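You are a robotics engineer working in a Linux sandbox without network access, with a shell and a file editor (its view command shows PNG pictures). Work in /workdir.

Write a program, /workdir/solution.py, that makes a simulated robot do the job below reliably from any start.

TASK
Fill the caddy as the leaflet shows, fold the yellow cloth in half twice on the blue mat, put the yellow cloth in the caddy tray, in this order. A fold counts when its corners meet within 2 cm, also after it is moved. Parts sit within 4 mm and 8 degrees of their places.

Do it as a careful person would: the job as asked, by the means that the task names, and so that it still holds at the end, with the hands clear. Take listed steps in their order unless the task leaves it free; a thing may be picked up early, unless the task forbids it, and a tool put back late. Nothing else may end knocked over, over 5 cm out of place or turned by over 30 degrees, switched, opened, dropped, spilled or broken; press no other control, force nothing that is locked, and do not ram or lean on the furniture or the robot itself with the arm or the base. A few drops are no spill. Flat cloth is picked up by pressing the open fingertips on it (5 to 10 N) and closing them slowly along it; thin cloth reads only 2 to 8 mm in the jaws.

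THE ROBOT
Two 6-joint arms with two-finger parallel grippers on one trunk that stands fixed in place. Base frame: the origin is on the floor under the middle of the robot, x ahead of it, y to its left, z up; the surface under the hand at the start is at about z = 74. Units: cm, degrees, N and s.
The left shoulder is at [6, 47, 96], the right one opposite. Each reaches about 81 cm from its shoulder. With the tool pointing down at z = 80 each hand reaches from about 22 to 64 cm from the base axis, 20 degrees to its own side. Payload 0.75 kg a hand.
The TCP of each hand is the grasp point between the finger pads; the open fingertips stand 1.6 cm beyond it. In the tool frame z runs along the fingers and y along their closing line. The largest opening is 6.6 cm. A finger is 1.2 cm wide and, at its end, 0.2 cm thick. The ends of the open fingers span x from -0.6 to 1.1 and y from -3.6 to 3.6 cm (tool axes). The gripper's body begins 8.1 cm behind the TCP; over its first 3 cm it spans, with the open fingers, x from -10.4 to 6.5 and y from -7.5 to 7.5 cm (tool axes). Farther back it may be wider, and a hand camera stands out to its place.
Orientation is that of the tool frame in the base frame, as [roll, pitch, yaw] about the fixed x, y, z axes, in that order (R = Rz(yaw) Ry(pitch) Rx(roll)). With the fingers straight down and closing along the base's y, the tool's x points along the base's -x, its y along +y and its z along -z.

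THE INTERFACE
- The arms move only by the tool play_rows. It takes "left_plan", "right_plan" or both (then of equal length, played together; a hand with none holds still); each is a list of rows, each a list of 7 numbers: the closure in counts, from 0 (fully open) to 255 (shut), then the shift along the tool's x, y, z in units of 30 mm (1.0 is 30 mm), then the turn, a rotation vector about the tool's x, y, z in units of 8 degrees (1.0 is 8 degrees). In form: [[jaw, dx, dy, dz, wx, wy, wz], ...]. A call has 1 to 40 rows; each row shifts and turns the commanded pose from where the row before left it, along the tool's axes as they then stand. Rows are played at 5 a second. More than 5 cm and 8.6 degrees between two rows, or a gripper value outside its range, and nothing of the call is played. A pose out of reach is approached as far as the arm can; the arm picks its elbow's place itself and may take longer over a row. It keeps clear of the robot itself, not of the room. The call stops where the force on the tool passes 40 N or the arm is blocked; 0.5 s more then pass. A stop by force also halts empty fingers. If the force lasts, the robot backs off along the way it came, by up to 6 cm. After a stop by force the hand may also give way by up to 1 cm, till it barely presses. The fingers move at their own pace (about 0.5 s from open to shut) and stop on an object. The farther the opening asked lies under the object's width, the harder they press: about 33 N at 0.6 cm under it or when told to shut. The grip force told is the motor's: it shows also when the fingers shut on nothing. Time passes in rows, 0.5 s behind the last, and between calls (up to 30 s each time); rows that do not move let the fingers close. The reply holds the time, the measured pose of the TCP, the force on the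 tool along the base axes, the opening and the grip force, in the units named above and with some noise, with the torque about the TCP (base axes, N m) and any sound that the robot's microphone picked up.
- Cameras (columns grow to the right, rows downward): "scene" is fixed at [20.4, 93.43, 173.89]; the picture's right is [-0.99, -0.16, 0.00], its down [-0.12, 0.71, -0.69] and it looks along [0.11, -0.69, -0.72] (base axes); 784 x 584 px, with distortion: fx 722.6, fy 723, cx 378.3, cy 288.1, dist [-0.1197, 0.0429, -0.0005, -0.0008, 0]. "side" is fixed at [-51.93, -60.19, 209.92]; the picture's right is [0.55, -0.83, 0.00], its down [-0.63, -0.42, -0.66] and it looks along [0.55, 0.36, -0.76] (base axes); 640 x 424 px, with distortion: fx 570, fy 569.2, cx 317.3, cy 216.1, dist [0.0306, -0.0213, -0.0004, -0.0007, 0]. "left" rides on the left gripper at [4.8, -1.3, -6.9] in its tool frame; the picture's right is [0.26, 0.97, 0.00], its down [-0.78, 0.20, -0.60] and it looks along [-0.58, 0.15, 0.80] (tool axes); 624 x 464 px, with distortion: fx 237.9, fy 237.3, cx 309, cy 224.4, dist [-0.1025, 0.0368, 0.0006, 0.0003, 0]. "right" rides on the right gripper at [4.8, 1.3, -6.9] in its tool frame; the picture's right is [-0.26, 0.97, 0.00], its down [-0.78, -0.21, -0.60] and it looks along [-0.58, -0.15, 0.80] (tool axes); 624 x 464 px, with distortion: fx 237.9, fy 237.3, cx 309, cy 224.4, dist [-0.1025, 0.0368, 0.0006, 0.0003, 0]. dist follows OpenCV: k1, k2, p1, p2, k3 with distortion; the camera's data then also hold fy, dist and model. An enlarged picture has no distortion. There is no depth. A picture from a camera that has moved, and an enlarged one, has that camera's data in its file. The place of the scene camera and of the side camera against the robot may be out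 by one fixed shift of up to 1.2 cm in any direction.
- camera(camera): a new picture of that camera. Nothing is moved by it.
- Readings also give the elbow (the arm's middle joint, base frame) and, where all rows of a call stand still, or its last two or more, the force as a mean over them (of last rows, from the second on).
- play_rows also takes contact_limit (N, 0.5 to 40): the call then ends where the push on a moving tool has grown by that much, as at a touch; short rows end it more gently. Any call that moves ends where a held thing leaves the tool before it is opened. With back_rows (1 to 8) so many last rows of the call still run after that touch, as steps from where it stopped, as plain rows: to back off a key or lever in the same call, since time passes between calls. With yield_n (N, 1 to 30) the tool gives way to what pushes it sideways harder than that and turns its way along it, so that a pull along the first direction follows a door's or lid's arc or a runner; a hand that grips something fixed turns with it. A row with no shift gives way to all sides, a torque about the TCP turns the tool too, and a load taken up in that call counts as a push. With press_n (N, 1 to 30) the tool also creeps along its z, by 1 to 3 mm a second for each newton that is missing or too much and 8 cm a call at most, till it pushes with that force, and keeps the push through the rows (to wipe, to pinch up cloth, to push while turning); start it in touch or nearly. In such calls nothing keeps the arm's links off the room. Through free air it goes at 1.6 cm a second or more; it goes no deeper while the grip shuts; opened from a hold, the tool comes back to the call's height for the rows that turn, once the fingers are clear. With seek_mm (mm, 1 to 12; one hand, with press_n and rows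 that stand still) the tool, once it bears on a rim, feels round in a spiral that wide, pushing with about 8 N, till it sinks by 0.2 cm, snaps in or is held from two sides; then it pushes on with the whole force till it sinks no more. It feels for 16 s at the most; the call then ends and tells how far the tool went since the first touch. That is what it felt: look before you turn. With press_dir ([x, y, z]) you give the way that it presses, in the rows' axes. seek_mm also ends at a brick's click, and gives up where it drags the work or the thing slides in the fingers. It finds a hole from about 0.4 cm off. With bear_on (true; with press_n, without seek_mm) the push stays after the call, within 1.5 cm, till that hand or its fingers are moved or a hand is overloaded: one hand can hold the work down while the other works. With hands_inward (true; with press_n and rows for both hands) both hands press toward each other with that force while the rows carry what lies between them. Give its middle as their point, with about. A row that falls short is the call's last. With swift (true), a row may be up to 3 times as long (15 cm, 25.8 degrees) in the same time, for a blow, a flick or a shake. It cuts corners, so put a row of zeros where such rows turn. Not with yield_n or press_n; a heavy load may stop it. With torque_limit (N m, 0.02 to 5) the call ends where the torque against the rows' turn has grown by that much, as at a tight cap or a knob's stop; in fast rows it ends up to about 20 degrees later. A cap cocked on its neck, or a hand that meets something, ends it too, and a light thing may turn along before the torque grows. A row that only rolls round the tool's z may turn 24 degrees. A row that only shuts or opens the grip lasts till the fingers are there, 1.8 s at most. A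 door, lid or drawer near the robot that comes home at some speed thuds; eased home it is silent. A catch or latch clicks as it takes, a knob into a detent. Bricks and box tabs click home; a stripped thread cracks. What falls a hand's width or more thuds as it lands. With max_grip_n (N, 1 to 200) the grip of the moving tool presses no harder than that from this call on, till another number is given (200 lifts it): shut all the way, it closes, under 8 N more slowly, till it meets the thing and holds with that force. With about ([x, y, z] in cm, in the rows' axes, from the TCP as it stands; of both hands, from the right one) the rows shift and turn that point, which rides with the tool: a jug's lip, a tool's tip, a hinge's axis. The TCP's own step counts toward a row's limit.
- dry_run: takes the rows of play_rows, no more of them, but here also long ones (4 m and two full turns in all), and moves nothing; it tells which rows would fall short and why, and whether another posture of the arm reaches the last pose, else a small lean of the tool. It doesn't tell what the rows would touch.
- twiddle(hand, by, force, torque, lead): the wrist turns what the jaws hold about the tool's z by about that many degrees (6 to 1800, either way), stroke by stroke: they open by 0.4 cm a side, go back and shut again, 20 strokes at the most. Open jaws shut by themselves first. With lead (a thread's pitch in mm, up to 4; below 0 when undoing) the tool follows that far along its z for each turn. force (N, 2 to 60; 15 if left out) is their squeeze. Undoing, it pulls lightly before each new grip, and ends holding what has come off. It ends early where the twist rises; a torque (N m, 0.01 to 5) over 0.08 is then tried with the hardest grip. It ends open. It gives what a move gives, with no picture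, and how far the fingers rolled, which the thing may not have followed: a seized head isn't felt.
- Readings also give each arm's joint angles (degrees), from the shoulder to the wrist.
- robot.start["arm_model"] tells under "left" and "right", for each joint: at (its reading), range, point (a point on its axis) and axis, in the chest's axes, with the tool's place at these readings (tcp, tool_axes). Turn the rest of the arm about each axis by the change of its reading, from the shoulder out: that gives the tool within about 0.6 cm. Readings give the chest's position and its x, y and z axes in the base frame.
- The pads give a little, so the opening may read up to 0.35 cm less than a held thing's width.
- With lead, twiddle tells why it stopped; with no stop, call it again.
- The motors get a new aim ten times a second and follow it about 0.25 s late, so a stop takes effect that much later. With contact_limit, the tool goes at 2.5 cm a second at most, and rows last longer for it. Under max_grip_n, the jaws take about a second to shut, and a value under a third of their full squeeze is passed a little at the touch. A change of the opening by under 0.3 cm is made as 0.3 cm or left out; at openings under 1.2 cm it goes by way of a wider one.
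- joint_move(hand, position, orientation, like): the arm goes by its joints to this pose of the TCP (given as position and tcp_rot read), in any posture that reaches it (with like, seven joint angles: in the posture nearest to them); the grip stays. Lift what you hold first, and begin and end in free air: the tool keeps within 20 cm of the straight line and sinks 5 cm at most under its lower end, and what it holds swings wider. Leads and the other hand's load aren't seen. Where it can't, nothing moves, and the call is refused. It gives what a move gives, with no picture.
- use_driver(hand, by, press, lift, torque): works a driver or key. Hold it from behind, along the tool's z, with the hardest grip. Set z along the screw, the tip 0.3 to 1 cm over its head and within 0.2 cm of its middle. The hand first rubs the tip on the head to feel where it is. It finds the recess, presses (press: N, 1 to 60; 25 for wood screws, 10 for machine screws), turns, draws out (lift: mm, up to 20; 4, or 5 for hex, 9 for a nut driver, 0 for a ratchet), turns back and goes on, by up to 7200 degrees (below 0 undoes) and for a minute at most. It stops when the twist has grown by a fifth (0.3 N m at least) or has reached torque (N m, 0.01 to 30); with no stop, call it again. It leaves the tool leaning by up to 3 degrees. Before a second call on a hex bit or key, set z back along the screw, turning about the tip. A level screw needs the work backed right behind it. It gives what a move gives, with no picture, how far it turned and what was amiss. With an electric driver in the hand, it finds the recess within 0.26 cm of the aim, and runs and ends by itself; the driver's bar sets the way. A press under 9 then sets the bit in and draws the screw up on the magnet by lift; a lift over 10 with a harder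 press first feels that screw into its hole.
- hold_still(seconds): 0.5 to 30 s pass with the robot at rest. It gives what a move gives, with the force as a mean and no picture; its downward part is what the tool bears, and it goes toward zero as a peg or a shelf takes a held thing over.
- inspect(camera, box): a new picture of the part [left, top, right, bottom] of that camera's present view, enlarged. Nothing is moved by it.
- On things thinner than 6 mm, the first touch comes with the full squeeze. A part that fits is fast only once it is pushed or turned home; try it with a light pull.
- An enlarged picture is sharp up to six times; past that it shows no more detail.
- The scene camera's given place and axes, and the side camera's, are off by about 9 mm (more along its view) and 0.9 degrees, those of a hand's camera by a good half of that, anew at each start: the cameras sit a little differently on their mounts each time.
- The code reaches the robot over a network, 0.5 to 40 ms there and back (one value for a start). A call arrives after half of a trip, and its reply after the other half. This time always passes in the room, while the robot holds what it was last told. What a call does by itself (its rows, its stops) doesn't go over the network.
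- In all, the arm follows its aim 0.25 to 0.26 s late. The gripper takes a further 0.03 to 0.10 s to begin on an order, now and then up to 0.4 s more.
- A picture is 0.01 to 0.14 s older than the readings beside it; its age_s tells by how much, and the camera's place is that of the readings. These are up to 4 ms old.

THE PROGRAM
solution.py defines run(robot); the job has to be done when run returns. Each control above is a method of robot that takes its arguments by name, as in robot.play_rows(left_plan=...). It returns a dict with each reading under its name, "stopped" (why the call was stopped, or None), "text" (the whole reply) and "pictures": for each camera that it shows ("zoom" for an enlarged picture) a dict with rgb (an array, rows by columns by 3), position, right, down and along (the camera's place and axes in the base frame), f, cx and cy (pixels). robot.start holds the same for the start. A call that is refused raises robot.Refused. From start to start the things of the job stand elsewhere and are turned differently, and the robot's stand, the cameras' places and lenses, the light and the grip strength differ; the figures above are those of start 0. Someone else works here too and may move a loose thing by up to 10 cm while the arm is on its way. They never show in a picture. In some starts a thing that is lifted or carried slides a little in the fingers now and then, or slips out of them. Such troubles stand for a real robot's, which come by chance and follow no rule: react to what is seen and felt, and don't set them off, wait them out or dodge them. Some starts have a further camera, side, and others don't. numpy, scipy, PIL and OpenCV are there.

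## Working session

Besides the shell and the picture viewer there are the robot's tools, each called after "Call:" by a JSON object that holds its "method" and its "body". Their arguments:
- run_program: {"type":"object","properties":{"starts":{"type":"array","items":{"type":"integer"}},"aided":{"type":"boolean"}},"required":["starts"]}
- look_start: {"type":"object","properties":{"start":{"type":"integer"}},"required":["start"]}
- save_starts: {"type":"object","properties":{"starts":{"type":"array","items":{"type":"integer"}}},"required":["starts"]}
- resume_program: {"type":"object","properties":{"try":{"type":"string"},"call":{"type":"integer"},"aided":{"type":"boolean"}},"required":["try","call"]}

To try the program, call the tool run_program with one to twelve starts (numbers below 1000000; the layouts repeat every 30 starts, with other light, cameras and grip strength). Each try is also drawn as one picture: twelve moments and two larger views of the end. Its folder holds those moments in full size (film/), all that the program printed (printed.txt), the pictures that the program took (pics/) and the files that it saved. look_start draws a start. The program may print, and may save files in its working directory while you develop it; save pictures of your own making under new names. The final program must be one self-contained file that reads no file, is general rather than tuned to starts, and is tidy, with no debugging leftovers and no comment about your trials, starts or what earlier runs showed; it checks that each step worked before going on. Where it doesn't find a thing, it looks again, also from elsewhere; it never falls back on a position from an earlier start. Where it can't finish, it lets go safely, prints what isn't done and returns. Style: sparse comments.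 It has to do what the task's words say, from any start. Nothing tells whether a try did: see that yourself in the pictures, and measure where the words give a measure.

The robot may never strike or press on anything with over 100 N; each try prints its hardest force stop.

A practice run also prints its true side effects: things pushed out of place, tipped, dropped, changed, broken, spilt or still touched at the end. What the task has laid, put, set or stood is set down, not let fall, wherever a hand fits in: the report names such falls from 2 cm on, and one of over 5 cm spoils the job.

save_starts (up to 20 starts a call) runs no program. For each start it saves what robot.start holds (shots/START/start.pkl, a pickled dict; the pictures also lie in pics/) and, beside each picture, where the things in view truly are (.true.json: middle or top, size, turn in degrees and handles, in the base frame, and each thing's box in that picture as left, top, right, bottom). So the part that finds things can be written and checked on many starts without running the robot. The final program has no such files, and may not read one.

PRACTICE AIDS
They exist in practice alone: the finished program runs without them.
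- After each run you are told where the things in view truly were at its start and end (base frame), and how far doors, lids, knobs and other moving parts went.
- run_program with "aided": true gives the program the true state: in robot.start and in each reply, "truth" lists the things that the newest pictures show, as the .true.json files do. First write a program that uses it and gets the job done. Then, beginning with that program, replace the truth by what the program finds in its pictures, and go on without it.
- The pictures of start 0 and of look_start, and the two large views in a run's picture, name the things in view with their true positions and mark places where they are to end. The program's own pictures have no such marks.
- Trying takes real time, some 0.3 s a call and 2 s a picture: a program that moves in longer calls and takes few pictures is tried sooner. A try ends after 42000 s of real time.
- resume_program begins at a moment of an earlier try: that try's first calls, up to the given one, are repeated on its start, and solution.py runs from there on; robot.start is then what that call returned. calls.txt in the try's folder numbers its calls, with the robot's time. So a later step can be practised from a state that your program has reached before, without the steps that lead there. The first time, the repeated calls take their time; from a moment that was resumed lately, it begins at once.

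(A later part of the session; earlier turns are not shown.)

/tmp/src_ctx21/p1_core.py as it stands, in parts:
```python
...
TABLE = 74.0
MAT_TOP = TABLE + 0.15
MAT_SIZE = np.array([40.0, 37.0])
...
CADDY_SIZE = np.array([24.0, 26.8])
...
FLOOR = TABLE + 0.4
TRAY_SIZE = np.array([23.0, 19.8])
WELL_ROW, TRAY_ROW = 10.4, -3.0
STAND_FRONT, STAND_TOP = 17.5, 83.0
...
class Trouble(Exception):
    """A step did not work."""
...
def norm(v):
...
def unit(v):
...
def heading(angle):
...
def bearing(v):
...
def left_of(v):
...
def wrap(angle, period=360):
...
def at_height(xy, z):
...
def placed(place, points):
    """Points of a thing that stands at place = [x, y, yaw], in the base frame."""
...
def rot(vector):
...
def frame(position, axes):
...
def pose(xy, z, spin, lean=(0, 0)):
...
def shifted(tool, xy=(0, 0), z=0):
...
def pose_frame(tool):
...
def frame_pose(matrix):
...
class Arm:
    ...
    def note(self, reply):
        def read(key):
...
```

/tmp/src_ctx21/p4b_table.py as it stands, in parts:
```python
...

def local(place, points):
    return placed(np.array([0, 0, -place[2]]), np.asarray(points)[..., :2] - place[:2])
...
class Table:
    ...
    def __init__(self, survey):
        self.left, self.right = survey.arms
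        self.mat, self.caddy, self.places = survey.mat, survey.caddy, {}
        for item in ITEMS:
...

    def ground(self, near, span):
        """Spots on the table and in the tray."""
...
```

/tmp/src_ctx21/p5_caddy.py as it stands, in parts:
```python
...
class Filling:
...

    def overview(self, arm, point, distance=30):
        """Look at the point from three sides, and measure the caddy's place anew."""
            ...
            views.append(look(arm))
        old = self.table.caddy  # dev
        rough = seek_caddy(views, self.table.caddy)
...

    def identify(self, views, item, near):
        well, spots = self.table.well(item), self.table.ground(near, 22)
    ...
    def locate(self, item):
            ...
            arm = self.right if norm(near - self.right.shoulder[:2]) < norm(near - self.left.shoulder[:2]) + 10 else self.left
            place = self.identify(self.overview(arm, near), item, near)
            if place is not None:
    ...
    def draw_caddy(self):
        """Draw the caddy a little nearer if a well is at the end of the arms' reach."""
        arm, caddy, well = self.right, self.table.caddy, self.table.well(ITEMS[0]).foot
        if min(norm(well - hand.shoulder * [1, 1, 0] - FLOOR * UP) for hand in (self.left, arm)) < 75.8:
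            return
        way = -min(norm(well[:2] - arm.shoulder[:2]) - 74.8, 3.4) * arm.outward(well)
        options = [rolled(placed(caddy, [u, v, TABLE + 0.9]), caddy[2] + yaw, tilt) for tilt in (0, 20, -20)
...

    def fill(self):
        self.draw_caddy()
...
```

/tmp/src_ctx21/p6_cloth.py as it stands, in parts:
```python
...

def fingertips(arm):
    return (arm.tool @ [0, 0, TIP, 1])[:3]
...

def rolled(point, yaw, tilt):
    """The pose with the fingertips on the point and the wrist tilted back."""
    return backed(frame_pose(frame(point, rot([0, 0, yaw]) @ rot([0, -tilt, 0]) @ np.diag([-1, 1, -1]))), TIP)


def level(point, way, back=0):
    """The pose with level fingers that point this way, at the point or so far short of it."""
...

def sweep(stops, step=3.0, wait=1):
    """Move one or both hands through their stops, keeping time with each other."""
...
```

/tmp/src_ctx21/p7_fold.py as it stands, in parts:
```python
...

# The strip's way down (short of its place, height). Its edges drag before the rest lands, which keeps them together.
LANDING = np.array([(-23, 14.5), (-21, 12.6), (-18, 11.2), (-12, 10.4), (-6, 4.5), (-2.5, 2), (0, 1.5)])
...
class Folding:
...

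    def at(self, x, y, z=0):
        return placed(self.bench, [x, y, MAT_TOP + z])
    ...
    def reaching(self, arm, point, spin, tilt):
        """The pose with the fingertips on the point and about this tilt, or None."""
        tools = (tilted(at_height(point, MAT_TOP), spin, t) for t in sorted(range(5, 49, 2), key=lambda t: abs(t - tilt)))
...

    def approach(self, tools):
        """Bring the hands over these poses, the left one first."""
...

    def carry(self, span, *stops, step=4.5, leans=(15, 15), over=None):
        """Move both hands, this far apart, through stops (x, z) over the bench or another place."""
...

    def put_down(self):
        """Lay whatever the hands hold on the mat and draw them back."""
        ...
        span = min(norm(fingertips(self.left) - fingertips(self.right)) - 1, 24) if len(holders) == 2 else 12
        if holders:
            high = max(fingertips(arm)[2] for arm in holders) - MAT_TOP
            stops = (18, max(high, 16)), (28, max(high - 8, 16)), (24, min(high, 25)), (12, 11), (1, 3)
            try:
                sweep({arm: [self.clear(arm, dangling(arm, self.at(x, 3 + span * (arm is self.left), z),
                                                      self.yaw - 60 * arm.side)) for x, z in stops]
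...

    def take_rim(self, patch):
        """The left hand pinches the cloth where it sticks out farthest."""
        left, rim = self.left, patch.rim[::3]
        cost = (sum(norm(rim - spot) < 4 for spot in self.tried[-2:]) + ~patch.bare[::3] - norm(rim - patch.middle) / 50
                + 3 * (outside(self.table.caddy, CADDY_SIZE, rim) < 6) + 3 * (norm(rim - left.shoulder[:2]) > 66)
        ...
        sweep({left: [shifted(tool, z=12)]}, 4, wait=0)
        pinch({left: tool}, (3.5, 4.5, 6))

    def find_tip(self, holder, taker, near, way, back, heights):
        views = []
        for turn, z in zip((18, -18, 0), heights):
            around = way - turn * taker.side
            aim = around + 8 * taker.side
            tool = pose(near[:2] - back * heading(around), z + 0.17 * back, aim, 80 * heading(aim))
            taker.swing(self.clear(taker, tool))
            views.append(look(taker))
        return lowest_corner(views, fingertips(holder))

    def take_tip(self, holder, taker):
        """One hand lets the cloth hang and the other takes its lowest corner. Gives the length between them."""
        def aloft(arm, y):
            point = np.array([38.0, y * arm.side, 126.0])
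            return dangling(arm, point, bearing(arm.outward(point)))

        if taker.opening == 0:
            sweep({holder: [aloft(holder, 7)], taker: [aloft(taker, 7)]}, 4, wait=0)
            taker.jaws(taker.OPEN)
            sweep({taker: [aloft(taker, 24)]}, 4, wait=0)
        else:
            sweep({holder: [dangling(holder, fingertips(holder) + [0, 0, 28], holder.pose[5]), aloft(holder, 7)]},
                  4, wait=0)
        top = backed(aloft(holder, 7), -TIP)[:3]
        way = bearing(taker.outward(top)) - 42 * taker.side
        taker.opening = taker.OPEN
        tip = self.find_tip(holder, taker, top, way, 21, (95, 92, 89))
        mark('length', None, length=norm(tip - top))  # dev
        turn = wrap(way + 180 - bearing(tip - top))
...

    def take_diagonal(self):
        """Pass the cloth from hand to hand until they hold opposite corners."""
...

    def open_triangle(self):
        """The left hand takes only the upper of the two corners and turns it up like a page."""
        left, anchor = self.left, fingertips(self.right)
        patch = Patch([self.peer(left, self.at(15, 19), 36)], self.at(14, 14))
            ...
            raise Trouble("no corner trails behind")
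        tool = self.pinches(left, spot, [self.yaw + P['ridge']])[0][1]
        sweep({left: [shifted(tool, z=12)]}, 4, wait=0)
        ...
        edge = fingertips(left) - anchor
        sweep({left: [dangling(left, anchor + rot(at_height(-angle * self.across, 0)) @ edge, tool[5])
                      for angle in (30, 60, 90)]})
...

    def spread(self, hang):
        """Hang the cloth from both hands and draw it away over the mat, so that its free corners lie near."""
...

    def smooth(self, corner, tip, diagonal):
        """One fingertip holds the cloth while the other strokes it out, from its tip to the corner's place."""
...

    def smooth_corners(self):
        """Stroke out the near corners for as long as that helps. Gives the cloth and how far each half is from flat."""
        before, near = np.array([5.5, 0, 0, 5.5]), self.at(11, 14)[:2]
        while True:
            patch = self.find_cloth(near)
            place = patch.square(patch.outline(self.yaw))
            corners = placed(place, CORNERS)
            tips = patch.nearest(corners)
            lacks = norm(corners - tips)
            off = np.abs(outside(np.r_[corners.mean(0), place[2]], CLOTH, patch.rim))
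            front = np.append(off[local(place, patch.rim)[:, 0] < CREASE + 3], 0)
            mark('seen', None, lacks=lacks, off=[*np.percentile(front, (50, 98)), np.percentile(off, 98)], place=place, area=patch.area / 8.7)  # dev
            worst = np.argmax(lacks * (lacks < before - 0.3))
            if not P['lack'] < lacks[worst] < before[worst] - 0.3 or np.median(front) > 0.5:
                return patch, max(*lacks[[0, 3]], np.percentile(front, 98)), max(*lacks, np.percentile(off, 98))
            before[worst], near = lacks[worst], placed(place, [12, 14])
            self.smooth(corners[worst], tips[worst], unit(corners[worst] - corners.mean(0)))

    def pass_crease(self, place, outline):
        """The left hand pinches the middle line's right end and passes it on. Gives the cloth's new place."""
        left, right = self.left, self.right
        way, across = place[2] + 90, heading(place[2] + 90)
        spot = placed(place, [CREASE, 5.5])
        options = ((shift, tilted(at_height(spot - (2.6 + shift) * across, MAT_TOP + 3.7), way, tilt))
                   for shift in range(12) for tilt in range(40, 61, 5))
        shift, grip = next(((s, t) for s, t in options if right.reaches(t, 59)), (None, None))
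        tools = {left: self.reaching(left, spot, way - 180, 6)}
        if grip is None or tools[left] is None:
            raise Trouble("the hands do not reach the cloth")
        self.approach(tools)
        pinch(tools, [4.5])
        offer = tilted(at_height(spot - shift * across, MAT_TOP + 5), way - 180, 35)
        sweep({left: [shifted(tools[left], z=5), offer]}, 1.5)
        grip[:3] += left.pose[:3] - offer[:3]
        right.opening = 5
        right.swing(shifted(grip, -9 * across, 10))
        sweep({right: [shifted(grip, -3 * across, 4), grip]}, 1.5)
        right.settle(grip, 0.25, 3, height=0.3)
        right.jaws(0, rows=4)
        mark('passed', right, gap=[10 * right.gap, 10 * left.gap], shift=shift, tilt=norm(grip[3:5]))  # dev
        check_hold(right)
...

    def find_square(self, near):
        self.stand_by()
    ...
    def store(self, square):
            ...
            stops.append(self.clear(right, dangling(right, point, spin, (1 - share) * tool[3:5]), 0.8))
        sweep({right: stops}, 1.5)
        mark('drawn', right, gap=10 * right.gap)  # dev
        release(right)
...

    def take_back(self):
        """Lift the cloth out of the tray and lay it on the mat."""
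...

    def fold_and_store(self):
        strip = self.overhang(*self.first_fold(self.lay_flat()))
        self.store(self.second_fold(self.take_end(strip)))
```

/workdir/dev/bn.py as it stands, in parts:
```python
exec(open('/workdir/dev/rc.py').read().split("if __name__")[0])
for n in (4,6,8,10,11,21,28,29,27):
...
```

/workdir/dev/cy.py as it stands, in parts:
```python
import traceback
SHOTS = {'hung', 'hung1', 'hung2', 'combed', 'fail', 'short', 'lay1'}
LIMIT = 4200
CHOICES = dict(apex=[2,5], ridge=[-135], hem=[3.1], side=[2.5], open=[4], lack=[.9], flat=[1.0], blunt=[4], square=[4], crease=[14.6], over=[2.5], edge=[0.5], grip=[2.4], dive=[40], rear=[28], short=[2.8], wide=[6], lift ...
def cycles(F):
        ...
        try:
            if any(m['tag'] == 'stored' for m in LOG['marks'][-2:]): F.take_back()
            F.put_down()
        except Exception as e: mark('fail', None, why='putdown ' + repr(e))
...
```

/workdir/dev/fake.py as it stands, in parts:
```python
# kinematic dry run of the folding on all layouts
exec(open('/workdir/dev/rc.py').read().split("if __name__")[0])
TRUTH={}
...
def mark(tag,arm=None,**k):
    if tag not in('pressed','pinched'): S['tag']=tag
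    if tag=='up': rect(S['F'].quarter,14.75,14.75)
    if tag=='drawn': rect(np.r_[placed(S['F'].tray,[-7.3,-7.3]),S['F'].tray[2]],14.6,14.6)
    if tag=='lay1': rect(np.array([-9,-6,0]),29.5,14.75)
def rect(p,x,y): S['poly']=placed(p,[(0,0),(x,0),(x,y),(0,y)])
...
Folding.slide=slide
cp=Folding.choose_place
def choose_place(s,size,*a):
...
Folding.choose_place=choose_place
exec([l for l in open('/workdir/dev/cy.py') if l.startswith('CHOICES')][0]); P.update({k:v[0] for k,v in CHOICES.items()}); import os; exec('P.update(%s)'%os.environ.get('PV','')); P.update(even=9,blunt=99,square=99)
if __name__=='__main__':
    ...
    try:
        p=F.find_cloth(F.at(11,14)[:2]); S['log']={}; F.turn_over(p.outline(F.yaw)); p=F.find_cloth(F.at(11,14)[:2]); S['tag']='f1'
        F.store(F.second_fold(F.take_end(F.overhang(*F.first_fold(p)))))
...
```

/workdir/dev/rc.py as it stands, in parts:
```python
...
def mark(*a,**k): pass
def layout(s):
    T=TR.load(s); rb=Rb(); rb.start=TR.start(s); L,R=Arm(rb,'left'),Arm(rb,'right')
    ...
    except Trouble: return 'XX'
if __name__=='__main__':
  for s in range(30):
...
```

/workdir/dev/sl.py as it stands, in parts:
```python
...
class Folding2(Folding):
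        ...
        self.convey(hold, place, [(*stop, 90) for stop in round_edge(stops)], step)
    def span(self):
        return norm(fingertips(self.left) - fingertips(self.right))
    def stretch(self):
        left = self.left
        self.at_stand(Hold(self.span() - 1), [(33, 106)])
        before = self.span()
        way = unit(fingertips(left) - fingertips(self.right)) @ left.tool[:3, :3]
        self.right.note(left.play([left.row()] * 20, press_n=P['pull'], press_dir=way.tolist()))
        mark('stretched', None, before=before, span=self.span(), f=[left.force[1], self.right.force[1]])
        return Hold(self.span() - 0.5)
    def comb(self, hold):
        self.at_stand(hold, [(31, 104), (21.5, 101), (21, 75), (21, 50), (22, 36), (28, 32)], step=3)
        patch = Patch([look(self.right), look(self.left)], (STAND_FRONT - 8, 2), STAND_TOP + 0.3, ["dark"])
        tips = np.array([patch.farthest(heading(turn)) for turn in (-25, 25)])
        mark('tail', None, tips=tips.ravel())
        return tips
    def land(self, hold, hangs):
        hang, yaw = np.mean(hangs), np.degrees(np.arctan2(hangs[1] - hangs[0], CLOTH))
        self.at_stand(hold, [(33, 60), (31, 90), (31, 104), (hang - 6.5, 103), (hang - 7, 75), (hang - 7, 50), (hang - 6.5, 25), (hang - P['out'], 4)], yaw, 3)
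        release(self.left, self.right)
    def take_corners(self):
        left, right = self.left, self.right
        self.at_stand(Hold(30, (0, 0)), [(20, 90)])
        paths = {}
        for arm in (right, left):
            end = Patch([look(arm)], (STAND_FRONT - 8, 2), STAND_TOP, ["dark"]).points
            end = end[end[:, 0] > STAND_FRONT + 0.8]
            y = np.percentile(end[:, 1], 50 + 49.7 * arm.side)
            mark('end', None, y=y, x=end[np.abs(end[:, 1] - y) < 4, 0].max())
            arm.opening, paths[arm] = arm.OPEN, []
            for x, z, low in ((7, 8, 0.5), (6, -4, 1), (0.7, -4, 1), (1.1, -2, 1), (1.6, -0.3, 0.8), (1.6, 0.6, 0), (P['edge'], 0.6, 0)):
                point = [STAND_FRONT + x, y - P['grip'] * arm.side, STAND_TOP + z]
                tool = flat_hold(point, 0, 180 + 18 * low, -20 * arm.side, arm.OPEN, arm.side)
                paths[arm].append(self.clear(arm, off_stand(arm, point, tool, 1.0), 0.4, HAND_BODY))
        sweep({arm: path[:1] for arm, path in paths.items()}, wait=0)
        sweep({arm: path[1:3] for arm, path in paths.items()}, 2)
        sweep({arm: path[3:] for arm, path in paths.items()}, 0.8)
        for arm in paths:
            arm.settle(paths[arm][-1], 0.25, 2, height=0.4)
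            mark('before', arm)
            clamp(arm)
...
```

```bash
cd /workdir && cat > /tmp/e.py <<'E'
import sys; sys.path.insert(0,'/workdir/dev')
from ed import ed
p5=open('/workdir/src/p5_caddy.py').read()
ov=p5[p5.index('    def overview'):p5.index('    def identify')]
ed('src/p5_caddy.py',ov,'',
   ('        way = -min(norm(well[:2]','    def fill('),'''        self.table.shift_caddy(-min(norm(well[:2] - arm.shoulder[:2]) - 74.8, 3.4) * arm.outward(well))

''',
   'arm, caddy, well = self.right, self.table.caddy, self.table.well','arm, well = self.right, self.table.well')
s=open('/workdir/src/p5_caddy.py').read().replace('self.overview(','self.table.overview('); open('/workdir/src/p5_caddy.py','w').write(s)
ed('src/p4b_table.py','    def ground(self',ov.replace('self.table.','self.')+'''    def shift_caddy(self, way):
        """The right hand takes the caddy by a wall and slides it this way."""
        arm, caddy = self.right, self.caddy
        options = [rolled(placed(caddy, [u, v, TABLE + 0.9]), caddy[2] + yaw, tilt) for tilt in (0, 20, -20)
                   for u, v, yaw in ((8, -13.1, 180), (11.7, -9, 90), (5, -13.1, 180), (11.7, -5, 90), (2, -13.1, 180))]
        tool = max(options, key=lambda t: arm.reaches(t) * min(
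            1, *(self.room(arm, shifted(t, share * way, 2 * share), hand_points(2.8)) for share in (0, 1))))
        park(self.left)
        arm.opening = 2.8
        travel(arm, shifted(tool, z=3))
        arm.settle(tool, 0.3, 3, height=0.25)
        arm.jaws(0, rows=3)
        mark('wall', arm, gap=arm.gap, way=way, tool=tool)  # dev
        arm.move(shifted(arm.pose, way), step=0.4, wait=1)
        arm.jaws(2.0)
        arm.move(shifted(arm.pose, z=6), step=2)
        self.overview(arm, caddy[:2] + way)

    def ground(self''',
 'def local(place','''def rolled(point, yaw, tilt):
    """The pose with the fingertips on the point and the wrist tilted back."""
    return backed(frame_pose(frame(point, rot([0, 0, yaw]) @ rot([0, -tilt, 0]) @ np.diag([-1, 1, -1]))), TIP)


def local(place''',
 "self.mat, self.caddy, self.places = survey.mat, survey.caddy, {}","self.mat, self.caddy, self.caddy_home, self.places = survey.mat, survey.caddy, survey.caddy, {}")
ed('src/p6_cloth.py',('def rolled(','def level('),'',
 'def sweep(','''def off_stand(arm, tool, point, room):
    """The pose, shifted until this point of the hand is clear of the stand's edge by the arm's own readings too."""
    tip = np.linalg.inv(pose_frame(tool)) @ [*point, 1]
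    x, z = (arm.chain(arm.joints_for(tool)) @ tip)[[0, 2]] - [STAND_FRONT, STAND_TOP]
    if point[2] < STAND_TOP:
        return shifted(tool, (max(room - x, 0), 0))
    return shifted(tool, z=max(np.sqrt(room ** 2 - np.clip(x, 0, room) ** 2) - z, 0))


def sweep(''',
 'def fingertips(','''def yellow_spots(view, spots):
    return spots[largest(sample(view.mask("yellow"), view.project(spots)) > 0.5)]


def fingertips(''')
ed('src/p7_fold.py',
('# The strip\'s way down','    def at(self'),'''# How the right and left hand hold an edge: their distance, how they point inward and where their cameras are.
Hold = namedtuple("Hold", "span splays cameras", defaults=((20, -20), (-1, 1)))
# The middle of the front edge of the robot's own stand. Cloth is drawn over it, and taken where it sticks out.
EDGE = np.array([STAND_FRONT, 2, 0])
# The strip's way down (short of its place, height). Its edges drag before the rest lands, which keeps them together.
LANDING = np.array([(-23, 14.5), (-21, 12.6), (-18, 11.2), (-12, 10.4), (-6, 4.5), (-2.5, 2), (0, 1.5)])


def arc(radius, *elevations):
    return [radius * heading(180 - elevation) for elevation in elevations]


class Folding:
    """The bench is where both hands can spread the cloth: x runs away from its near right corner, y to the left."""

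    def __init__(self, table):
        self.table, self.left, self.right, self.tried = table, table.left, table.right, []
        left, right, aside = self.left, self.right, heading(table.caddy[2])
        shift = min((0, 3, 5.5, 8), key=lambda s: self.choose_bench(table.caddy + [*s * aside, 0])[0] + 6 * (s > 0) + s)
        if shift:
            table.shift_caddy(shift * aside)
        self.bench = self.choose_bench(table.caddy)[1]
        self.yaw = self.bench[2]
        most = int(bearing(left.outward(self.at(2, 12)))) + 40
        self.quarter = self.choose_place(table.caddy, CLOTH / 2, [(right, (13, 2), 70)], [(-10.5, 0)], (most - 15, most))[1]
        self.splays = np.interp(norm(self.quarter[:2] - right.shoulder[:2]), (52, 68), (38, 60)), -60
        self.tray = np.r_[placed(table.caddy, [0, TRAY_ROW]), table.caddy[2]]
        self.retake = self.take_from_mat

    def choose_bench(self, caddy):
        reaches = [(self.right, (0, 2), 65), (self.right, (CREASE, -12.6), 57.5), (self.right, (31, 2.4), 79),
                   (self.left, (25, 16), 68), (self.left, (9, 15), 56)]
        return self.choose_place(caddy, CLOTH, reaches, [(-10, 0), (-10, CLOTH)], (-15, 22))

    def choose_place(self, caddy, size, reaches, overhangs, yaws):
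        """The cost and the place of the near right corner where a square of this size had best lie.

        Reaches are points that an arm must get to, each with its greatest distance from the shoulder.
        Overhangs are points that must stay in front of the robot's stand.
        """
        mat, options = self.table.mat, []
        spots = grid(mat[:2] - size / 2, 22, 1.0).reshape(-1, 1, 2)
        for yaw in range(*yaws, 3):
            def at(points):
                return spots + placed(np.array([0, 0, yaw]), points)

            rim = at(np.linspace(CORNERS, np.roll(CORNERS, 1, 0), 4, endpoint=False).reshape(-1, 2) * size / CLOTH)
            beyond = np.hstack([norm(at([point]) - arm.shoulder[:2]) - most for arm, point, most in reaches])
            cramped = np.hstack([24 - norm(rim - self.left.shoulder[:2]), STAND_FRONT - at(overhangs)[..., 0],
                                 2 - outside(caddy, CADDY_SIZE, rim), 3.5 - outside(caddy, CADDY_SIZE, spots),
                                 -MAT_SIZE[1] / 2 - 3 - local(mat, rim)[..., 1]])
            cost = (40 * np.maximum(cramped, 0).sum(-1) + 0.4 * np.maximum(outside(mat, MAT_SIZE, rim) + 2, 0).sum(-1)
                    + (10 * np.maximum(beyond, 0) + 0.1 * np.maximum(beyond + 5, 0) ** 2).sum(-1))
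            options.append((cost.min(), np.r_[spots[cost.argmin(), 0], yaw]))
        return min(options, key=first)

''',
('    def carry(self, span','    def put_down'),'''    def span(self):
        return norm(fingertips(self.left) - fingertips(self.right))

    def carry(self, hold, places, stops, step=4.5, ground=MAT_TOP):
        """Move the right hand through stops (x, z and maybe a pitch) over a place, with the left one abreast."""
        paths = {self.right: [], self.left: []}
        for (x, z, *pitch), place in zip(stops, np.broadcast_to(places, (len(stops), 3))):
            point = placed(place, [x, 0, ground + z])
            for (arm, path), splay, camera, least in zip(paths.items(), hold.splays, hold.cameras, (32, 0)):
                tool = flat_hold(point, place[2], max(*pitch or [90], least), splay, 0, camera)
                path.append(self.clear(arm, reachable(arm, tool), 0.5))
                point = backed(shifted(path[-1], hold.span * heading(place[2] + 90)), -TIP)[:3]
        sweep(paths, step)

    def over_stand(self, hold, stops, step=3):
        self.carry(hold, EDGE - [0, hold.span / 2, 0], stops, step, STAND_TOP)

    def over_bench(self, hold, stops):
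        self.carry(hold, np.r_[self.at(0, 2.5)[:2], self.yaw], stops, 3)

    def stretch(self, span, most):
        """Let the cloth hang from both hands and pull it taut between them."""
        left, right = self.left, self.right
        self.over_stand(Hold(span), [(9, 31)], 4.5)
        while span < most:
            way = unit(fingertips(left) - fingertips(right)) @ left.tool[:3, :3]
            right.note(left.play([left.row()] * 18, press_n=2, press_dir=way.tolist()))
            span, before = self.span(), span
            mark('stretched', None, before=before, span=span, f=[left.force[1], right.force[1]])  # dev
            if span < min(before + 4, most):
                return Hold(span - 0.5)
        raise Trouble("the hands do not both hold the cloth")

    def comb(self, hold, hang):
        """Draw the hanging cloth over the stand's edge, so that no corner tucks under when it is drawn this way again."""
        self.over_stand(hold, [(8, hang + 2), (5, hang - 6.5), *arc(hang - 6.5, 75, 50), *arc(hang - 5.5, 36),
                               *arc(hang + 1, 32), *arc(hang + 6, 60), (3, hang + 4)])

    def straighten(self, hold):
        """Bend the hanging strip's edges toward the robot, so that they trail when it is drawn away."""
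        self.over_stand(hold, [(9, 10.5), *arc(7.5, 90, 65, 40, 20, 40, 65, 90), (9, 10.5)], 4.5)

''',
('        if holders:\n            high','            try:'),'''        if holders:
            high = max(*(fingertips(arm)[2] for arm in holders), STAND_TOP + 12) - MAT_TOP
            stops = (18, high), (28, max(high - 8, 16)), (24, 20), (12, 11), (1, 3)
            follow({arm: [reachable(arm, shifted(arm.pose, z=z)) for z in (3, 6, 9)] for arm in holders})
''',
('    def take_rim(self','        cost = (sum'),'''    def take_from_mat(self):
        """The left hand pinches the cloth where it sticks out farthest."""
        patch = self.find_cloth(self.at(13, 14)[:2])
        left, rim = self.left, patch.rim[::3]
''',
"        pinch({left: tool}, (3.5, 4.5, 6))\n",'''        pinch({left: tool}, (3.5, 4.5, 6))

    def take_from_stand(self):
        self.stand_by()
        self.take_corner(self.left, -20, 1)
        self.left.move(shifted(self.left.pose, (6, 0), 15))

    def take_from_tray(self):
        right, tray = self.right, self.tray
        park(self.left)
        patch = Patch([self.peer(right, tray, 30)], tray, FLOOR + 0.7, ["dark"])
        inside = np.minimum(KDTree(patch.rim).query(patch.points)[0], -outside(tray, TRAY_SIZE, patch.points) - 2)
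        if inside.max() < 1.5:
            raise Trouble("the cloth is not in the tray")
        spot = patch.points[np.argmax(np.minimum(inside, 3) - norm(patch.points - placed(tray, [-12, -10])) / 100)]
        tool = shifted(self.pinches(right, spot, [bearing(right.outward(spot))])[0][1], z=0.7)
        sweep({right: [shifted(tool, z=10)]}, 4, wait=0)
        pinch({right: tool}, (3.4, 4.5, 6))

    def pick_up(self):
        """One hand takes the cloth from where it was left, or else from where it is found. Gives that hand and the other."""
        for take in dict.fromkeys((self.retake, self.take_from_mat, self.take_from_stand, self.take_from_tray)):
            with suppress(Trouble):
                take()
                self.retake = self.take_from_mat
                return sorted((self.left, self.right), key=lambda arm: arm.opening)
            self.put_down()
        raise Trouble("the cloth could not be picked up")

''',
('    def take_diagonal','    def open_triangle'),'''    def take_diagonal(self, holder, taker):
        """Pass the cloth from hand to hand until they hold opposite corners."""
        for count in range(5):
            length = self.take_tip(holder, taker)
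            if count and length > 26:
                self.over_stand(Hold(min(length - 7, 24)), [(15, 26)], 4.5)
                hold = self.stretch(min(length - 2, 33), 1.38 * CLOTH)
                if hold.span > CLOTH + 2:
                    return hold
            holder, taker = taker, holder
        raise Trouble("the cloth does not hang open")

    def lay_triangle(self, hold):
        """Lay the two free corners down one on the other."""
        self.comb(hold, 20.5)
        self.over_bench(hold, [(27, 26), (26, 21), (19, 17), (4, 5), (1, 3)])
        release(self.left)

''',
('        left, anchor = self.left','        tool = self.pinches(left, spot, [self.yaw'),'''        left, anchor, ahead = self.left, fingertips(self.right), heading(self.yaw)
        rim = Patch([self.peer(left, self.at(15, 19), 36)], self.at(14, 14)).rim
        apex = rim[rim @ ahead > (rim @ ahead).max() - 4]
        spot = apex.mean(0) - P['apex'] * ahead
        mark('trail', left, spot=spot, wide=np.ptp(apex @ left_of(ahead)), far=norm(spot - anchor[:2]))  # dev
        if np.ptp(apex @ left_of(ahead)) > 16 or norm(spot - anchor[:2]) < 16:
            raise Trouble("no corner trails behind")
''',
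"rot(at_height(-angle * self.across, 0))","rot(at_height(-angle * left_of(ahead), 0))",
('    def spread(self','    def smooth(self'),'''    def take_hem(self, outline):
        """Pinch up both ends of the near edge."""
        spots = {}
        for arm, corner, tip in zip((self.right, self.left), outline.corners[[0, 3]], outline.tips[[0, 3]]):
            corner = tip + min(norm(corner - tip), 1.5) * unit(corner - tip)
            spots[arm] = placed(np.r_[corner, outline.yaw], [3.1, -2.5 * arm.side])
        tools = self.pinch_pair({arm: (spot, [outline.yaw - 90 * arm.side]) for arm, spot in spots.items()})
        self.approach(tools)
        pinch(tools, (4, 5))

    def find_overhang(self, arm):
        """The part of the cloth that sticks out over the stand's edge."""
        stance = flat_hold(placed(EDGE, [0, 15 * arm.side, STAND_TOP + 20]), 0, 90, 0, 0, arm.side)
        arm.opening = arm.OPEN
        arm.swing(stance)
        spots = yellow_spots(look(arm), at_height(grid(EDGE[:2] + [30.8, 0], 30, 0.15), STAND_TOP))
        if len(spots) < 60:
            raise Trouble("the cloth does not stick out over the stand")
        return spots

    def take_corner(self, arm, splay, camera):
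        """Get the lower finger under the overhang's corner on this arm's side and clamp it."""
        def stop(x, z, low):
            point = [STAND_FRONT + x, y - P['grip'] * arm.side, STAND_TOP + z]
            tool = flat_hold(point, 0, 180 + 18 * low, splay + low * (7.5 * camera - 22.5 * arm.side - splay), arm.OPEN, camera)
            return self.clear(arm, off_stand(arm, tool, point, room), 0.4, HAND_BODY)

        for room in (1, 1.4, 1.8):
            spots = self.find_overhang(arm)
            y = np.percentile(spots[:, 1], 50 + 49.7 * arm.side)
            out = min(spots[np.abs(spots[:, 1] - y) < 4, 0].max() - STAND_FRONT, 3.5)
            arm.swing(stop(7, 8, 0.5), wait=0)
            with suppress(Trouble):
                sweep({arm: [stop(7, -2, 1)]})
                front = np.insert(grid((y - 3 * arm.side, STAND_TOP - 4), 4.5, 0.15), 0, STAND_FRONT + out, -1)
                droop = STAND_TOP - yellow_spots(look(arm), front)[:, 2].min(initial=STAND_TOP)
                under, tip = -np.clip(droop + 1.2, 4, 6.3), max(np.hypot(out, droop) - 3, P['edge'])
                mark('end', None, y=y, out=out, droop=droop)  # dev
                sweep({arm: [stop(5, under, 1), stop(0.7, under, 1)]}, 2, wait=0)
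                sweep({arm: [stop(1.1, -2, 1), stop(1.6, -0.3, 1), stop(1.6, 0.6, 0.8), stop(1.6, 0.6, 0), stop(tip, 0.6, 0)]}, 0.8)
                arm.settle(stop(tip, 0.6, 0), 0.25, 2, height=0.4)
                clamp(arm)
                mark('shut', arm, gap=10 * arm.gap)  # dev
                return check_hold(arm)
            arm.jaws(arm.OPEN)
            arm.move(shifted(arm.pose, (6, 0)), shifted(arm.pose, (6, 0), 12))
        raise Trouble(f"the {arm.name} hand does not get hold of a corner")

    def take_corners(self, hold):
        """Both hands clamp the overhang's corners and lift the cloth off the stand."""
        for arm, splay, camera in zip((self.right, self.left), hold.splays, hold.cameras):
            self.take_corner(arm, splay, camera)
            self.retake = self.take_from_mat
        hold = hold._replace(span=self.span())
        self.carry(hold, [STAND_FRONT, fingertips(self.right)[1], 0],
                   [(1, 3.5, 170), (1, 10, 145), (8, 12, 135), (14, 17, 125), (14, 25, 100)], 3, STAND_TOP)
        mark('up', self.left)  # dev
        return hold

    def square_up(self):
        """Change the held edge for the opposite one, by way of the stand, until the hands hold two true corners."""
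        left, right = self.left, self.right
        sweep({arm: [dangling(arm, at_height(fingertips(arm), 93), arm.pose[5])] for arm in (left, right)}, 4, wait=0)
        for count in range(6):
            hold = self.stretch(min(self.span() - 1, 24), CLOTH + 2)
            if count >= P['rounds'] and 23.2 < hold.span < 26.5:
                return hold
            self.over_stand(hold, [(5, 20), *arc(20, 75, 50), *arc(20.5, 25), *arc(P['out'], 4)])
            release(left)
            width = np.ptp(self.find_overhang(left)[:, 1])
            mark('landed', None, width=width)  # dev
            if width < 17:
                break
            release(right)
            self.retake = self.take_from_stand
            self.take_corners(hold)
        raise Trouble("the cloth does not hang straight")

''',
('    def smooth_corners','    def find_square'),'''    def smooth_corners(self):
        """Stroke out the corners for as long as that helps. Gives the cloth and how far it is from flat."""
        before, near = np.full(4, 5.5), self.at(13, 14)[:2]
        while True:
            patch = self.find_cloth(near)
            place = patch.square(patch.outline(self.yaw))
            corners = placed(place, CORNERS)
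            tips = patch.nearest(corners)
            lacks = norm(corners - tips)
            off = np.abs(outside(np.r_[corners.mean(0), place[2]], CLOTH, patch.rim))
            mark('seen', None, lacks=lacks, off=np.percentile(off, (50, 98)), place=place, area=patch.area / 8.7)  # dev
            worst = np.argmax(lacks * (lacks < before - 0.3))
            if not P['lack'] < lacks[worst] < before[worst] - 0.3 or np.median(off) > 0.5:
                return patch, max(*lacks, np.percentile(off, 98))
            before[worst], near = lacks[worst], placed(place, [13, 14])
            self.smooth(corners[worst], tips[worst], unit(corners[worst] - corners.mean(0)))

    def lay_flat(self):
        self.lay_triangle(self.take_diagonal(*self.pick_up()))
        self.open_triangle()
        for count in range(4):
            hold = self.square_up()
            self.comb(hold, 27.3)
            self.over_bench(hold, [(31, 31), (31, 27.5, 88), (28, 26, 85), (23, 24, 80), (13, 15, 65), (5, 5, 45), (2, 1.3, 32)])
            unclamp(self.left, self.right)
            patch, off = self.smooth_corners()
            mark('smoothed', None, near=off, area=patch.area / 8.7)  # dev
            if off < P['flat'] + 0.1 * count:
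                return patch
            self.take_hem(patch.outline(self.yaw))
        raise Trouble("the cloth does not lie flat")

    def first_fold(self, patch):
        """Lift the cloth by both ends of its middle line, so that its halves hang together, and lay them on the mat."""
        arms = right, left = self.right, self.left
        place = patch.square(patch.outline(self.yaw))
        tools = {right: self.reaching(right, placed(place, [P['crease'], 2.7]), place[2] + 90, 45),
                 left: self.reaching(left, placed(place, [P['crease'], CLOTH - 3]), place[2] - 90, 9)}
        self.approach(tools)
        pinch(tools, [4.5])
        sweep({arm: [shifted(arm.pose, z=MAT_TOP + 15 - fingertips(arm)[2])] for arm in arms}, 2)
        hold = Hold(CLOTH - 5.9, [-arm.side * norm(arm.pose[3:5]) for arm in arms])
        mark('hung1', None, span=self.span(), leans=hold.splays)  # dev
        self.straighten(hold)
        self.over_bench(hold, LANDING + [15, 0])
        check_hold(left, right)
        mark('lay1', None)  # dev
        return hold

    def change_grip(self, hold):
        """Rest the strip on the stand with its right end sticking out, and take it by that end."""
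        left, right, out = self.left, self.right, P['over'] - 2.7
        sweep({arm: [reachable(arm, shifted(arm.pose, z=z)) for z in (6, 16)] for arm in (right, left)}, 2)
        self.straighten(hold)
        turns = np.array([(9, -12, 0, 15), (7, -13, 30, 15), (3, -14, 60, 15)] + [(out, 8 + y, 90, z) for y, z in LANDING])
        self.carry(hold, turns[:, :3] + [STAND_FRONT, 0, 0], turns[:, 2:] * [0, 1], 3, STAND_TOP)
        check_hold(left, right)
        release(left, right)
        self.retake = self.take_from_stand
        mark('strip', None)  # dev
        return self.take_corners(Hold(0, self.splays, (-1, -1)))

    def second_fold(self, hold):
        """Lay half of the hanging strip on the mat and bring the held corners down on the free ones."""
        def along(place, stops, step):
            self.carry(hold._replace(span=hold.span + P['taut']), np.r_[placed(place, [0, P['aside']]), place[2]], stops, step)
            check_hold(left, right)

        left, right, place, hang = self.left, self.right, self.quarter, CLOTH - 1.6
        back = -min(9, place[0] - STAND_FRONT - 5)
        along(place, [(back, hang + 3)], 4)
        mark('hung2', None)  # dev
        along(place, [(back, hang), (back + 3.5, hang - 1.2, 92), (back + 9, hang - 2.5, 95), (9, hang - 4.5, 98),
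                      (13, hang - 8.4, 105), (15.5, 14, 100), (13.5, 12.3, 75), (11, 10.3, 58), (9, 8.5, 45)], 2)
        corner = Patch([look(right), look(left)], place, MAT_TOP + 0.5).corner(heading(place[2] - 135), place[:2], 8)
        turn = wrap(bearing(corner.inward) - 45 - place[2])
        mark('laid', None, corner=corner.point, off=local(place, corner.point), blunt=corner.blunt, turn=turn)  # dev
        if corner.blunt > P['blunt']:
            raise Trouble("the strip's free end does not lie flat")
        target = np.r_[corner.point, place[2] + 0.7 * np.clip(turn, -20, 20)]
        along(target, [(5, 5.7, 30), (P['short'], 3.3, 10), (P['short'], P['low'], 0)], 1.5)
        mark('down', left)  # dev
        unclamp(left, right)
        return self.find_square(np.r_[placed(target, [7, 7]), target[2]])

''',
"        sweep({right: stops}, 1.5)\n","        self.retake = self.take_from_tray\n        sweep({right: stops}, 1.5)\n",
('    def take_back(self',None),'''    def fold_and_store(self):
        strip = self.first_fold(self.lay_flat())
        self.store(self.second_fold(self.change_grip(strip)))
''',
('        """The pose with the fingertips on the point and about this tilt, or None."""','    def approach'),'''        """The pose with the fingertips on the point and about this tilt."""
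        for option in sorted(range(5, 53, 2), key=lambda t: abs(t - tilt)):
            tool = tilted(at_height(point, MAT_TOP), spin, option)
            if arm.reaches(tool, 60) and self.table.room(arm, tool, hand_points(4.5)) > 0.3:
                return tool
        raise Trouble(f"the {arm.name} hand does not reach the cloth")

''')
ed('dev/cy.py',"SHOTS = {'hung', 'hung1', 'hung2', 'combed', 'fail', 'short', 'lay1'}","SHOTS = {'hung1', 'hung2', 'fail', 'short', 'lay1', 'stretched', 'landed', 'strip'}",
 "apex=[2,5], ridge=[-135], hem=[3.1], side=[2.5], open=[4],","apex=[2], ridge=[-135], rounds=[1,2], out=[22.3],",
 "            if any(m['tag'] == 'stored' for m in LOG['marks'][-2:]): F.take_back()\n","")
ed('dev/fake.py',("cp=Folding.choose_place","exec([l"),'''def shift_caddy(s,w): s.move_caddy(s.caddy+[*w,0]); S['place'].append('shift%.1f'%norm(w))
Table.shift_caddy=shift_caddy
def desc(F,p,s): return '%d,%d,%d/%.0f'%(*p,outside(F.table.mat,MAT_SIZE,placed(p,CORNERS*s/CLOTH)).max())
def yellow_spots(v,s): return at_height(np.array([(19.5,y) for y in np.linspace(*S['ys'],99)]),81)
def stretch(s,span,most): s.over_stand(Hold(span),[(9,31)]); return Hold(24.4 if most<33 else 36)
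Folding.stretch=stretch
''',
("        p=F.find_cloth","    except"),'''        rect(F.bench,CLOTH,CLOTH); S['place']+=[desc(F,F.bench,CLOTH),desc(F,F.quarter,CREASE)]; S['ys']=-12.7,16.7
        p=F.find_cloth(F.at(11,14)[:2]); S['log']={}; F.take_hem(p.outline(F.yaw)); F.lay_triangle=F.take_diagonal=F.open_triangle=F.pick_up=lambda *a:()
        F.fold_and_store()
''',"    if tag=='up': rect","    if tag=='hung2': rect","if tag=='lay1': rect(np.array([-9,-6,0]),29.5,14.75)","if tag=='lay1': S['ys']=-6,8.7")
E
python3 /tmp/e.py && dev/mk.sh dev/cy.py dev/y1.py && (python3 dev/fake.py $(seq 0 14) > /tmp/a.txt 2>&1 & python3 dev/fake.py $(seq 15 29) > /tmp/b.txt 2>&1; wait; cat /tmp/a.txt /tmp/b.txt | cut -c1-260)
```

```text
0 31,3,-12/-2 34,5,-21/-2 >39,9,239(-25,-14) flip:Rhigh-0.5 end:Rroom-0.1 end:Lroom-0.2 up:Rdev-29.0 up:Ldev-23.0 lay1:Ldev-14.0 lay1:Rhigh-0.5 
1 31,3,-3/1 34,5,-23/-2 >42,7,247(-26,-12) flip:Rhigh-0.5 end:Rroom-0.2 end:Lroom-0.2 up:Rdev-38.0 up:Ldev-8.0 lay1:Ldev-14.0 lay1:Rhigh-0.5 
2 27,4,-3/-2 27,9,-26/-2 >31,12,245(-25,-14) flip:Rhigh-0.5 end:Rroom-0.2 end:Lroom-0.2 up:Rdev-32.0 up:Rhigh-1.5 up:Ldev-2.0 lay1:Ldev-14.0 lay1:Rhigh-0.5 down:Rroom-0.1 
3 31,4,-6/-1 32,7,-21/-2 >40,10,244(-26,-13) flip:Rhigh-0.5 end:Rroom-0.2 end:Lroom-0.2 up:Rdev-38.0 up:Ldev-11.0 up:Llim-3.4 up:Ljump-283.6 hung1:Rdev-1.0 hung1:Rjump-10.0 lay1:Rdev-1.0 lay1:Ldev-14.0 lay1:Rjump-10.0 lay1:Rhigh-0.5 
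4 shift8.0 27,11,-3/9 28,15,-18/7 flip:Rhigh-0.5 up:Rdev-56.0 up:Rhigh-1.5 !smoothed the right hand does not reach the cloth
5 31,2,-3/1 35,4,-23/-2 >42,6,245(-26,-12) flip:Rhigh-0.5 end:Rroom-0.1 end:Lroom-0.2 up:Rdev-38.0 up:Ldev-11.0 lay1:Ldev-14.0 lay1:Rhigh-0.5 
6 shift3.0 27,11,-3/4 27,14,-19/0 flip:Rhigh-0.5 up:Rdev-50.0 up:Rhigh-2.5 !smoothed the right hand does not reach the cloth
7 27,3,0/-1 29,6,-27/-2 >35,6,262(-25,-14) flip:Rhigh-0.5 end:Rroom-0.1 end:Lroom-0.2 up:Rdev-35.0 up:Rhigh-1.5 lay1:Ldev-14.0 lay1:Rhigh-0.5 
8 shift8.0 27,11,-6/8 29,15,-18/6 >36,21,223(-26,-12) flip:Rhigh-0.5 end:Rroom-0.2 end:Lroom-0.2 up:Rdev-47.0 up:Rhigh-1.5 up:Ldev-2.0 lay1:Ldev-14.0 lay1:Rhigh-0.5 
9 28,8,-9/-2 28,7,-9/-2 >35,14,241(-25,-14) flip:Rhigh-0.5 end:Rroom-0.1 end:Lroom-0.2 up:Rdev-32.0 up:Ldev-8.0 up:Rroom-0.3 up:Llim-6.2 up:Ljump-286.8 lay1:Ldev-14.0 lay1:Rhigh-0.5 
10 shift5.5 28,11,-6/5 28,15,-17/4 >40,20,221(-26,-11) flip:Rhigh-0.5 end:Rroom-0.2 end:Lroom-0.2 up:Rdev-50.0 up:Ldev-5.0 up:Rroom-0.1 lay1:Ldev-14.0 lay1:Rhigh-0.5 
11 33,8,-9/3 36,8,-13/0 >49,16,212(-26,-10) flip:Rhigh-0.5 end:Rroom-0.2 end:Lroom-0.2 up:Rdev-47.0 up:Ldev-20.0 lay1:Ldev-14.0 lay1:Rhigh-0.5 
12 31,7,-6/2 34,8,-19/-1 >46,13,222(-26,-9) flip:Rhigh-0.5 end:Rroom-0.2 end:Lroom-0.2 up:Rdev-44.0 up:Ldev-11.0 up:Llim-6.7 up:Ljump-286.2 lay1:Ldev-14.0 lay1:Rhigh-0.5 
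13 27,0,0/1 27,4,-30/-3 >32,3,259(-25,-14) flip:Rhigh-0.5 end:Rroom-0.1 end:Lroom-0.2 up:Rdev-26.0 up:Rhigh-1.5 lay1:Ldev-14.0 lay1:Rhigh-0.5 laid:Rhigh-2.5 
14 28,4,0/3 27,11,-26/-3 >30,10,260(-25,-14) flip:Rhigh-0.5 end:Rroom-0.2 end:Lroom-0.2 up:Rdev-38.0 up:Ldev-4.0 lay1:Ldev-14.0 lay1:Rhigh-0.5 
15 28,4,0/-2 27,9,-26/-2 >33,11,254(-25,-14) flip:Rhigh-0.5 end:Rroom-0.2 end:Lroom-0.2 up:Rdev-38.0 up:Rhigh-1.5 lay1:Ldev-14.0 lay1:Rhigh-0.5 
16 32,3,-9/-2 33,6,-21/-2 >40,10,242(-25,-14) flip:Rhigh-0.5 end:Rroom-0.2 end:Lroom-0.2 up:Rdev-35.0 up:Ldev-20.0 lay1:Ldev-14.0 lay1:Rhigh-0.5 
17 27,6,0/-0 28,10,-19/-2 >35,14,249(-26,-13) flip:Rhigh-0.5 end:Rroom-0.2 end:Lroom-0.2 up:Rdev-41.0 up:Rhigh-1.5 up:Ldev-1.0 lay1:Ldev-14.0 lay1:Rhigh-0.5 
18 28,7,0/-1 27,12,-23/-2 >35,15,246(-26,-13) flip:Rhigh-0.5 end:Rroom-0.2 end:Lroom-0.2 up:Rdev-47.0 up:Ldev-4.0 lay1:Ldev-14.0 lay1:Rhigh-0.5 
19 31,5,-6/2 34,6,-21/-1 >44,9,238(-26,-11) flip:Rhigh-0.5 end:Rroom-0.2 end:Lroom-0.2 up:Rdev-38.0 up:Ldev-11.0 up:Llim-3.7 up:Ljump-283.8 lay1:Ldev-14.0 lay1:Rhigh-0.5 
20 30,-9,3/-2 30,-5,-34/-3 >37,-6,253(-25,-14) flip:Rhigh-0.5 end:Rroom-0.1 end:Lroom-0.2 up:Rdev-23.0 up:Ldev-5.0 lay1:Ldev-14.0 lay1:Rhigh-0.5 hung2:Ldev-14.0 
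21 shift3.0 27,10,-3/3 28,15,-20/0 >35,18,236(-26,-12) flip:Rhigh-0.5 end:Rroom-0.2 end:Lroom-0.2 up:Rdev-47.0 up:Rhigh-1.5 lay1:Ldev-14.0 lay1:Rhigh-0.5 
22 30,7,-12/-2 30,8,-19/-2 >38,14,237(-25,-14) flip:Rhigh-0.5 end:Rroom-0.2 end:Lroom-0.2 up:Rdev-32.0 up:Ldev-17.0 up:Llim-2.4 up:Ljump-289.8 lay1:Ldev-14.0 lay1:Rhigh-0.5 
23 27,-1,0/2 27,2,-32/-2 >31,2,259(-25,-14) flip:Rhigh-0.5 end:Rroom-0.1 end:Lroom-0.2 up:Rdev-23.0 up:Rhigh-1.5 lay1:Ldev-14.0 lay1:Rhigh-0.5 laid:Rhigh-3.5 
24 28,6,0/-1 27,11,-18/-2 >30,15,250(-25,-14) flip:Rhigh-0.5 end:Rroom-0.2 end:Lroom-0.2 up:Rdev-44.0 up:Ldev-4.0 up:Rroom-0.1 lay1:Ldev-14.0 lay1:Rhigh-0.5 
25 30,8,-12/-1 31,9,-14/-2 >41,15,225(-26,-12) flip:Rhigh-0.5 end:Rroom-0.2 end:Lroom-0.2 up:Rdev-35.0 up:Ldev-17.0 up:Llim-3.1 up:Ljump-290.6 lay1:Ldev-14.0 lay1:Rhigh-0.5 
26 32,6,-12/-2 32,6,-15/-2 >40,13,236(-25,-14) flip:Rhigh-0.5 end:Rroom-0.2 end:Lroom-0.2 up:Rdev-35.0 up:Ldev-23.0 lay1:Ldev-14.0 lay1:Rhigh-0.5 
27 27,9,-3/2 28,12,-18/-2 >31,15,249(-26,-13) flip:Rhigh-0.5 end:Rroom-0.2 end:Lroom-0.2 up:Rdev-44.0 up:Rhigh-1.5 lay1:Ldev-14.0 lay1:Rhigh-0.5 
28 shift5.5 33,9,-15/6 35,9,-14/4 >51,16,206(-26,-10) flip:Rhigh-0.5 end:Rroom-0.2 end:Lroom-0.2 up:Rdev-41.0 up:Ldev-29.0 lay1:Ldev-14.0 lay1:Rhigh-0.5 
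29 28,7,0/7 27,11,-23/-2 >30,12,258(-25,-12) flip:Rhigh-0.5 end:Rroom-0.2 end:Lroom-0.2 up:Rdev-47.0 up:Ldev-4.0 hung1:Rdev-1.0 hung1:Rjump-10.0 lay1:Rdev-1.0 lay1:Ldev-14.0 lay1:Rjump-10.0 lay1:Rhigh-0.5 
```

```bash
cd /workdir && cat > /tmp/t.py <<'E'
exec(open('/workdir/dev/rc.py').read().split("if __name__")[0].replace("def layout","Table.shift_caddy=lambda s,w: s.move_caddy(s.caddy+[*w,0])\ndef layout"))
for n in (4,6,8,21):
    F,L,R=layout(n); p=F.at(14.6,2.7); print(n,'wrist',norm(F.at(14.75,-12.6)[:2]-R.shoulder[:2]).round(1))
    for turn in (0,-10,-20):
        print(' ',turn,[(t,round(R.stretch(tl),1).item(),round(R.joints_for(tl)[1],1).item(),round(F.table.room(R,tl,hand_points(4.5)),1).item()) for t in (41,45,49) for tl in [tilted(p,F.yaw+90+turn,t)]])
F,L,R=layout(9)
for x,z,pi in [(31, 31,90), (31, 27.5, 88), (28, 26, 85), (23, 24, 80), (13, 15, 65), (5, 5, 45), (2, 1.3, 32)]:
    t=flat_hold(F.at(x,26.9,z),F.yaw,pi,-20,0,1); r=flat_hold(F.at(x,2.5,z),F.yaw,pi,20,0,-1); print(L.joints_for(t).round(),L.joints_for(reachable(L,t)).round(),R.joints_for(reachable(R,r)).round())
E
python3 /tmp/t.py
```

```text
4 wrist 57.9
  0 [(41, 59.0, 71.2, 0.7), (45, 58.2, 69.3, 0.4), (49, 57.5, 68.3, -0.0)]
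  -10 [(41, 57.8, 67.1, 0.2), (45, 56.9, 65.6, -0.0), (49, 56.1, 64.8, -0.2)]
  -20 [(41, 57.1, 65.1, 0.1), (45, 56.2, 63.7, -0.2), (49, 55.3, 62.9, -0.1)]
6 wrist 57.2
  0 [(41, 58.3, 68.5, 0.0), (45, 57.5, 67.1, 0.2), (49, 56.8, 66.4, -0.1)]
  -10 [(41, 57.1, 65.0, 0.0), (45, 56.2, 63.8, -0.2), (49, 55.4, 63.1, -0.1)]
  -20 [(41, 56.4, 63.2, 0.0), (45, 55.4, 62.0, -0.1), (49, 54.6, 61.4, -0.2)]
8 wrist 56.7
  0 [(41, 57.9, 67.3, 0.9), (45, 57.1, 66.0, 0.4), (49, 56.4, 65.3, 0.1)]
  -10 [(41, 56.8, 64.4, 0.9), (45, 55.9, 63.1, 0.4), (49, 55.1, 62.5, 0.0)]
  -20 [(41, 56.3, 63.0, 0.3), (45, 55.3, 61.8, 0.2), (49, 54.4, 61.2, 0.1)]
21 wrist 56.6
  0 [(41, 57.7, 66.7, 0.9), (45, 56.9, 65.6, 0.4), (49, 56.2, 65.0, 0.2)]
  -10 [(41, 56.5, 63.5, 0.5), (45, 55.6, 62.4, 0.3), (49, 54.8, 61.9, -0.0)]
  -20 [(41, 55.8, 61.8, 0.0), (45, 54.8, 60.7, -0.2), (49, 54.0, 60.2, -0.2)]
[-10.  51.  14. -22. 113.  80.] [ -9.  37.  38. -22.  84.  88.] [ 41.  51.  30.  20.  41. -48.]
[-10.  54.  14. -21. 110.  82.] [ -9.  38.  43. -22.  81.  91.] [ 41.  51.  33.  20.  39. -49.]
[-10.  54.  14. -21. 109.  83.] [ -9.  37.  46. -21.  87.  90.] [ 43.  52.  30.  15.  49. -44.]
[-10.  29.  62. -20.  85.  93.] [-10.  30.  61. -20.  87.  93.] [ 47.  48.  37.  11.  54. -39.]
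[-10.  12. 108. -24.  54. 109.] [-10.  12. 107. -23.  55. 108.] [ 57.  49.  46.   0.  59. -31.]
[-12.  11. 137. -49.  23. 143.] [-12.  11. 136. -46.  24. 140.] [ 68.  53.  57. -14.  51. -19.]
[ -14.   15.  147. -105.   15. -157.] [ -14.   15.  146.  -99.   14. -164.] [ 73.  56.  59. -23.  48. -10.]
```

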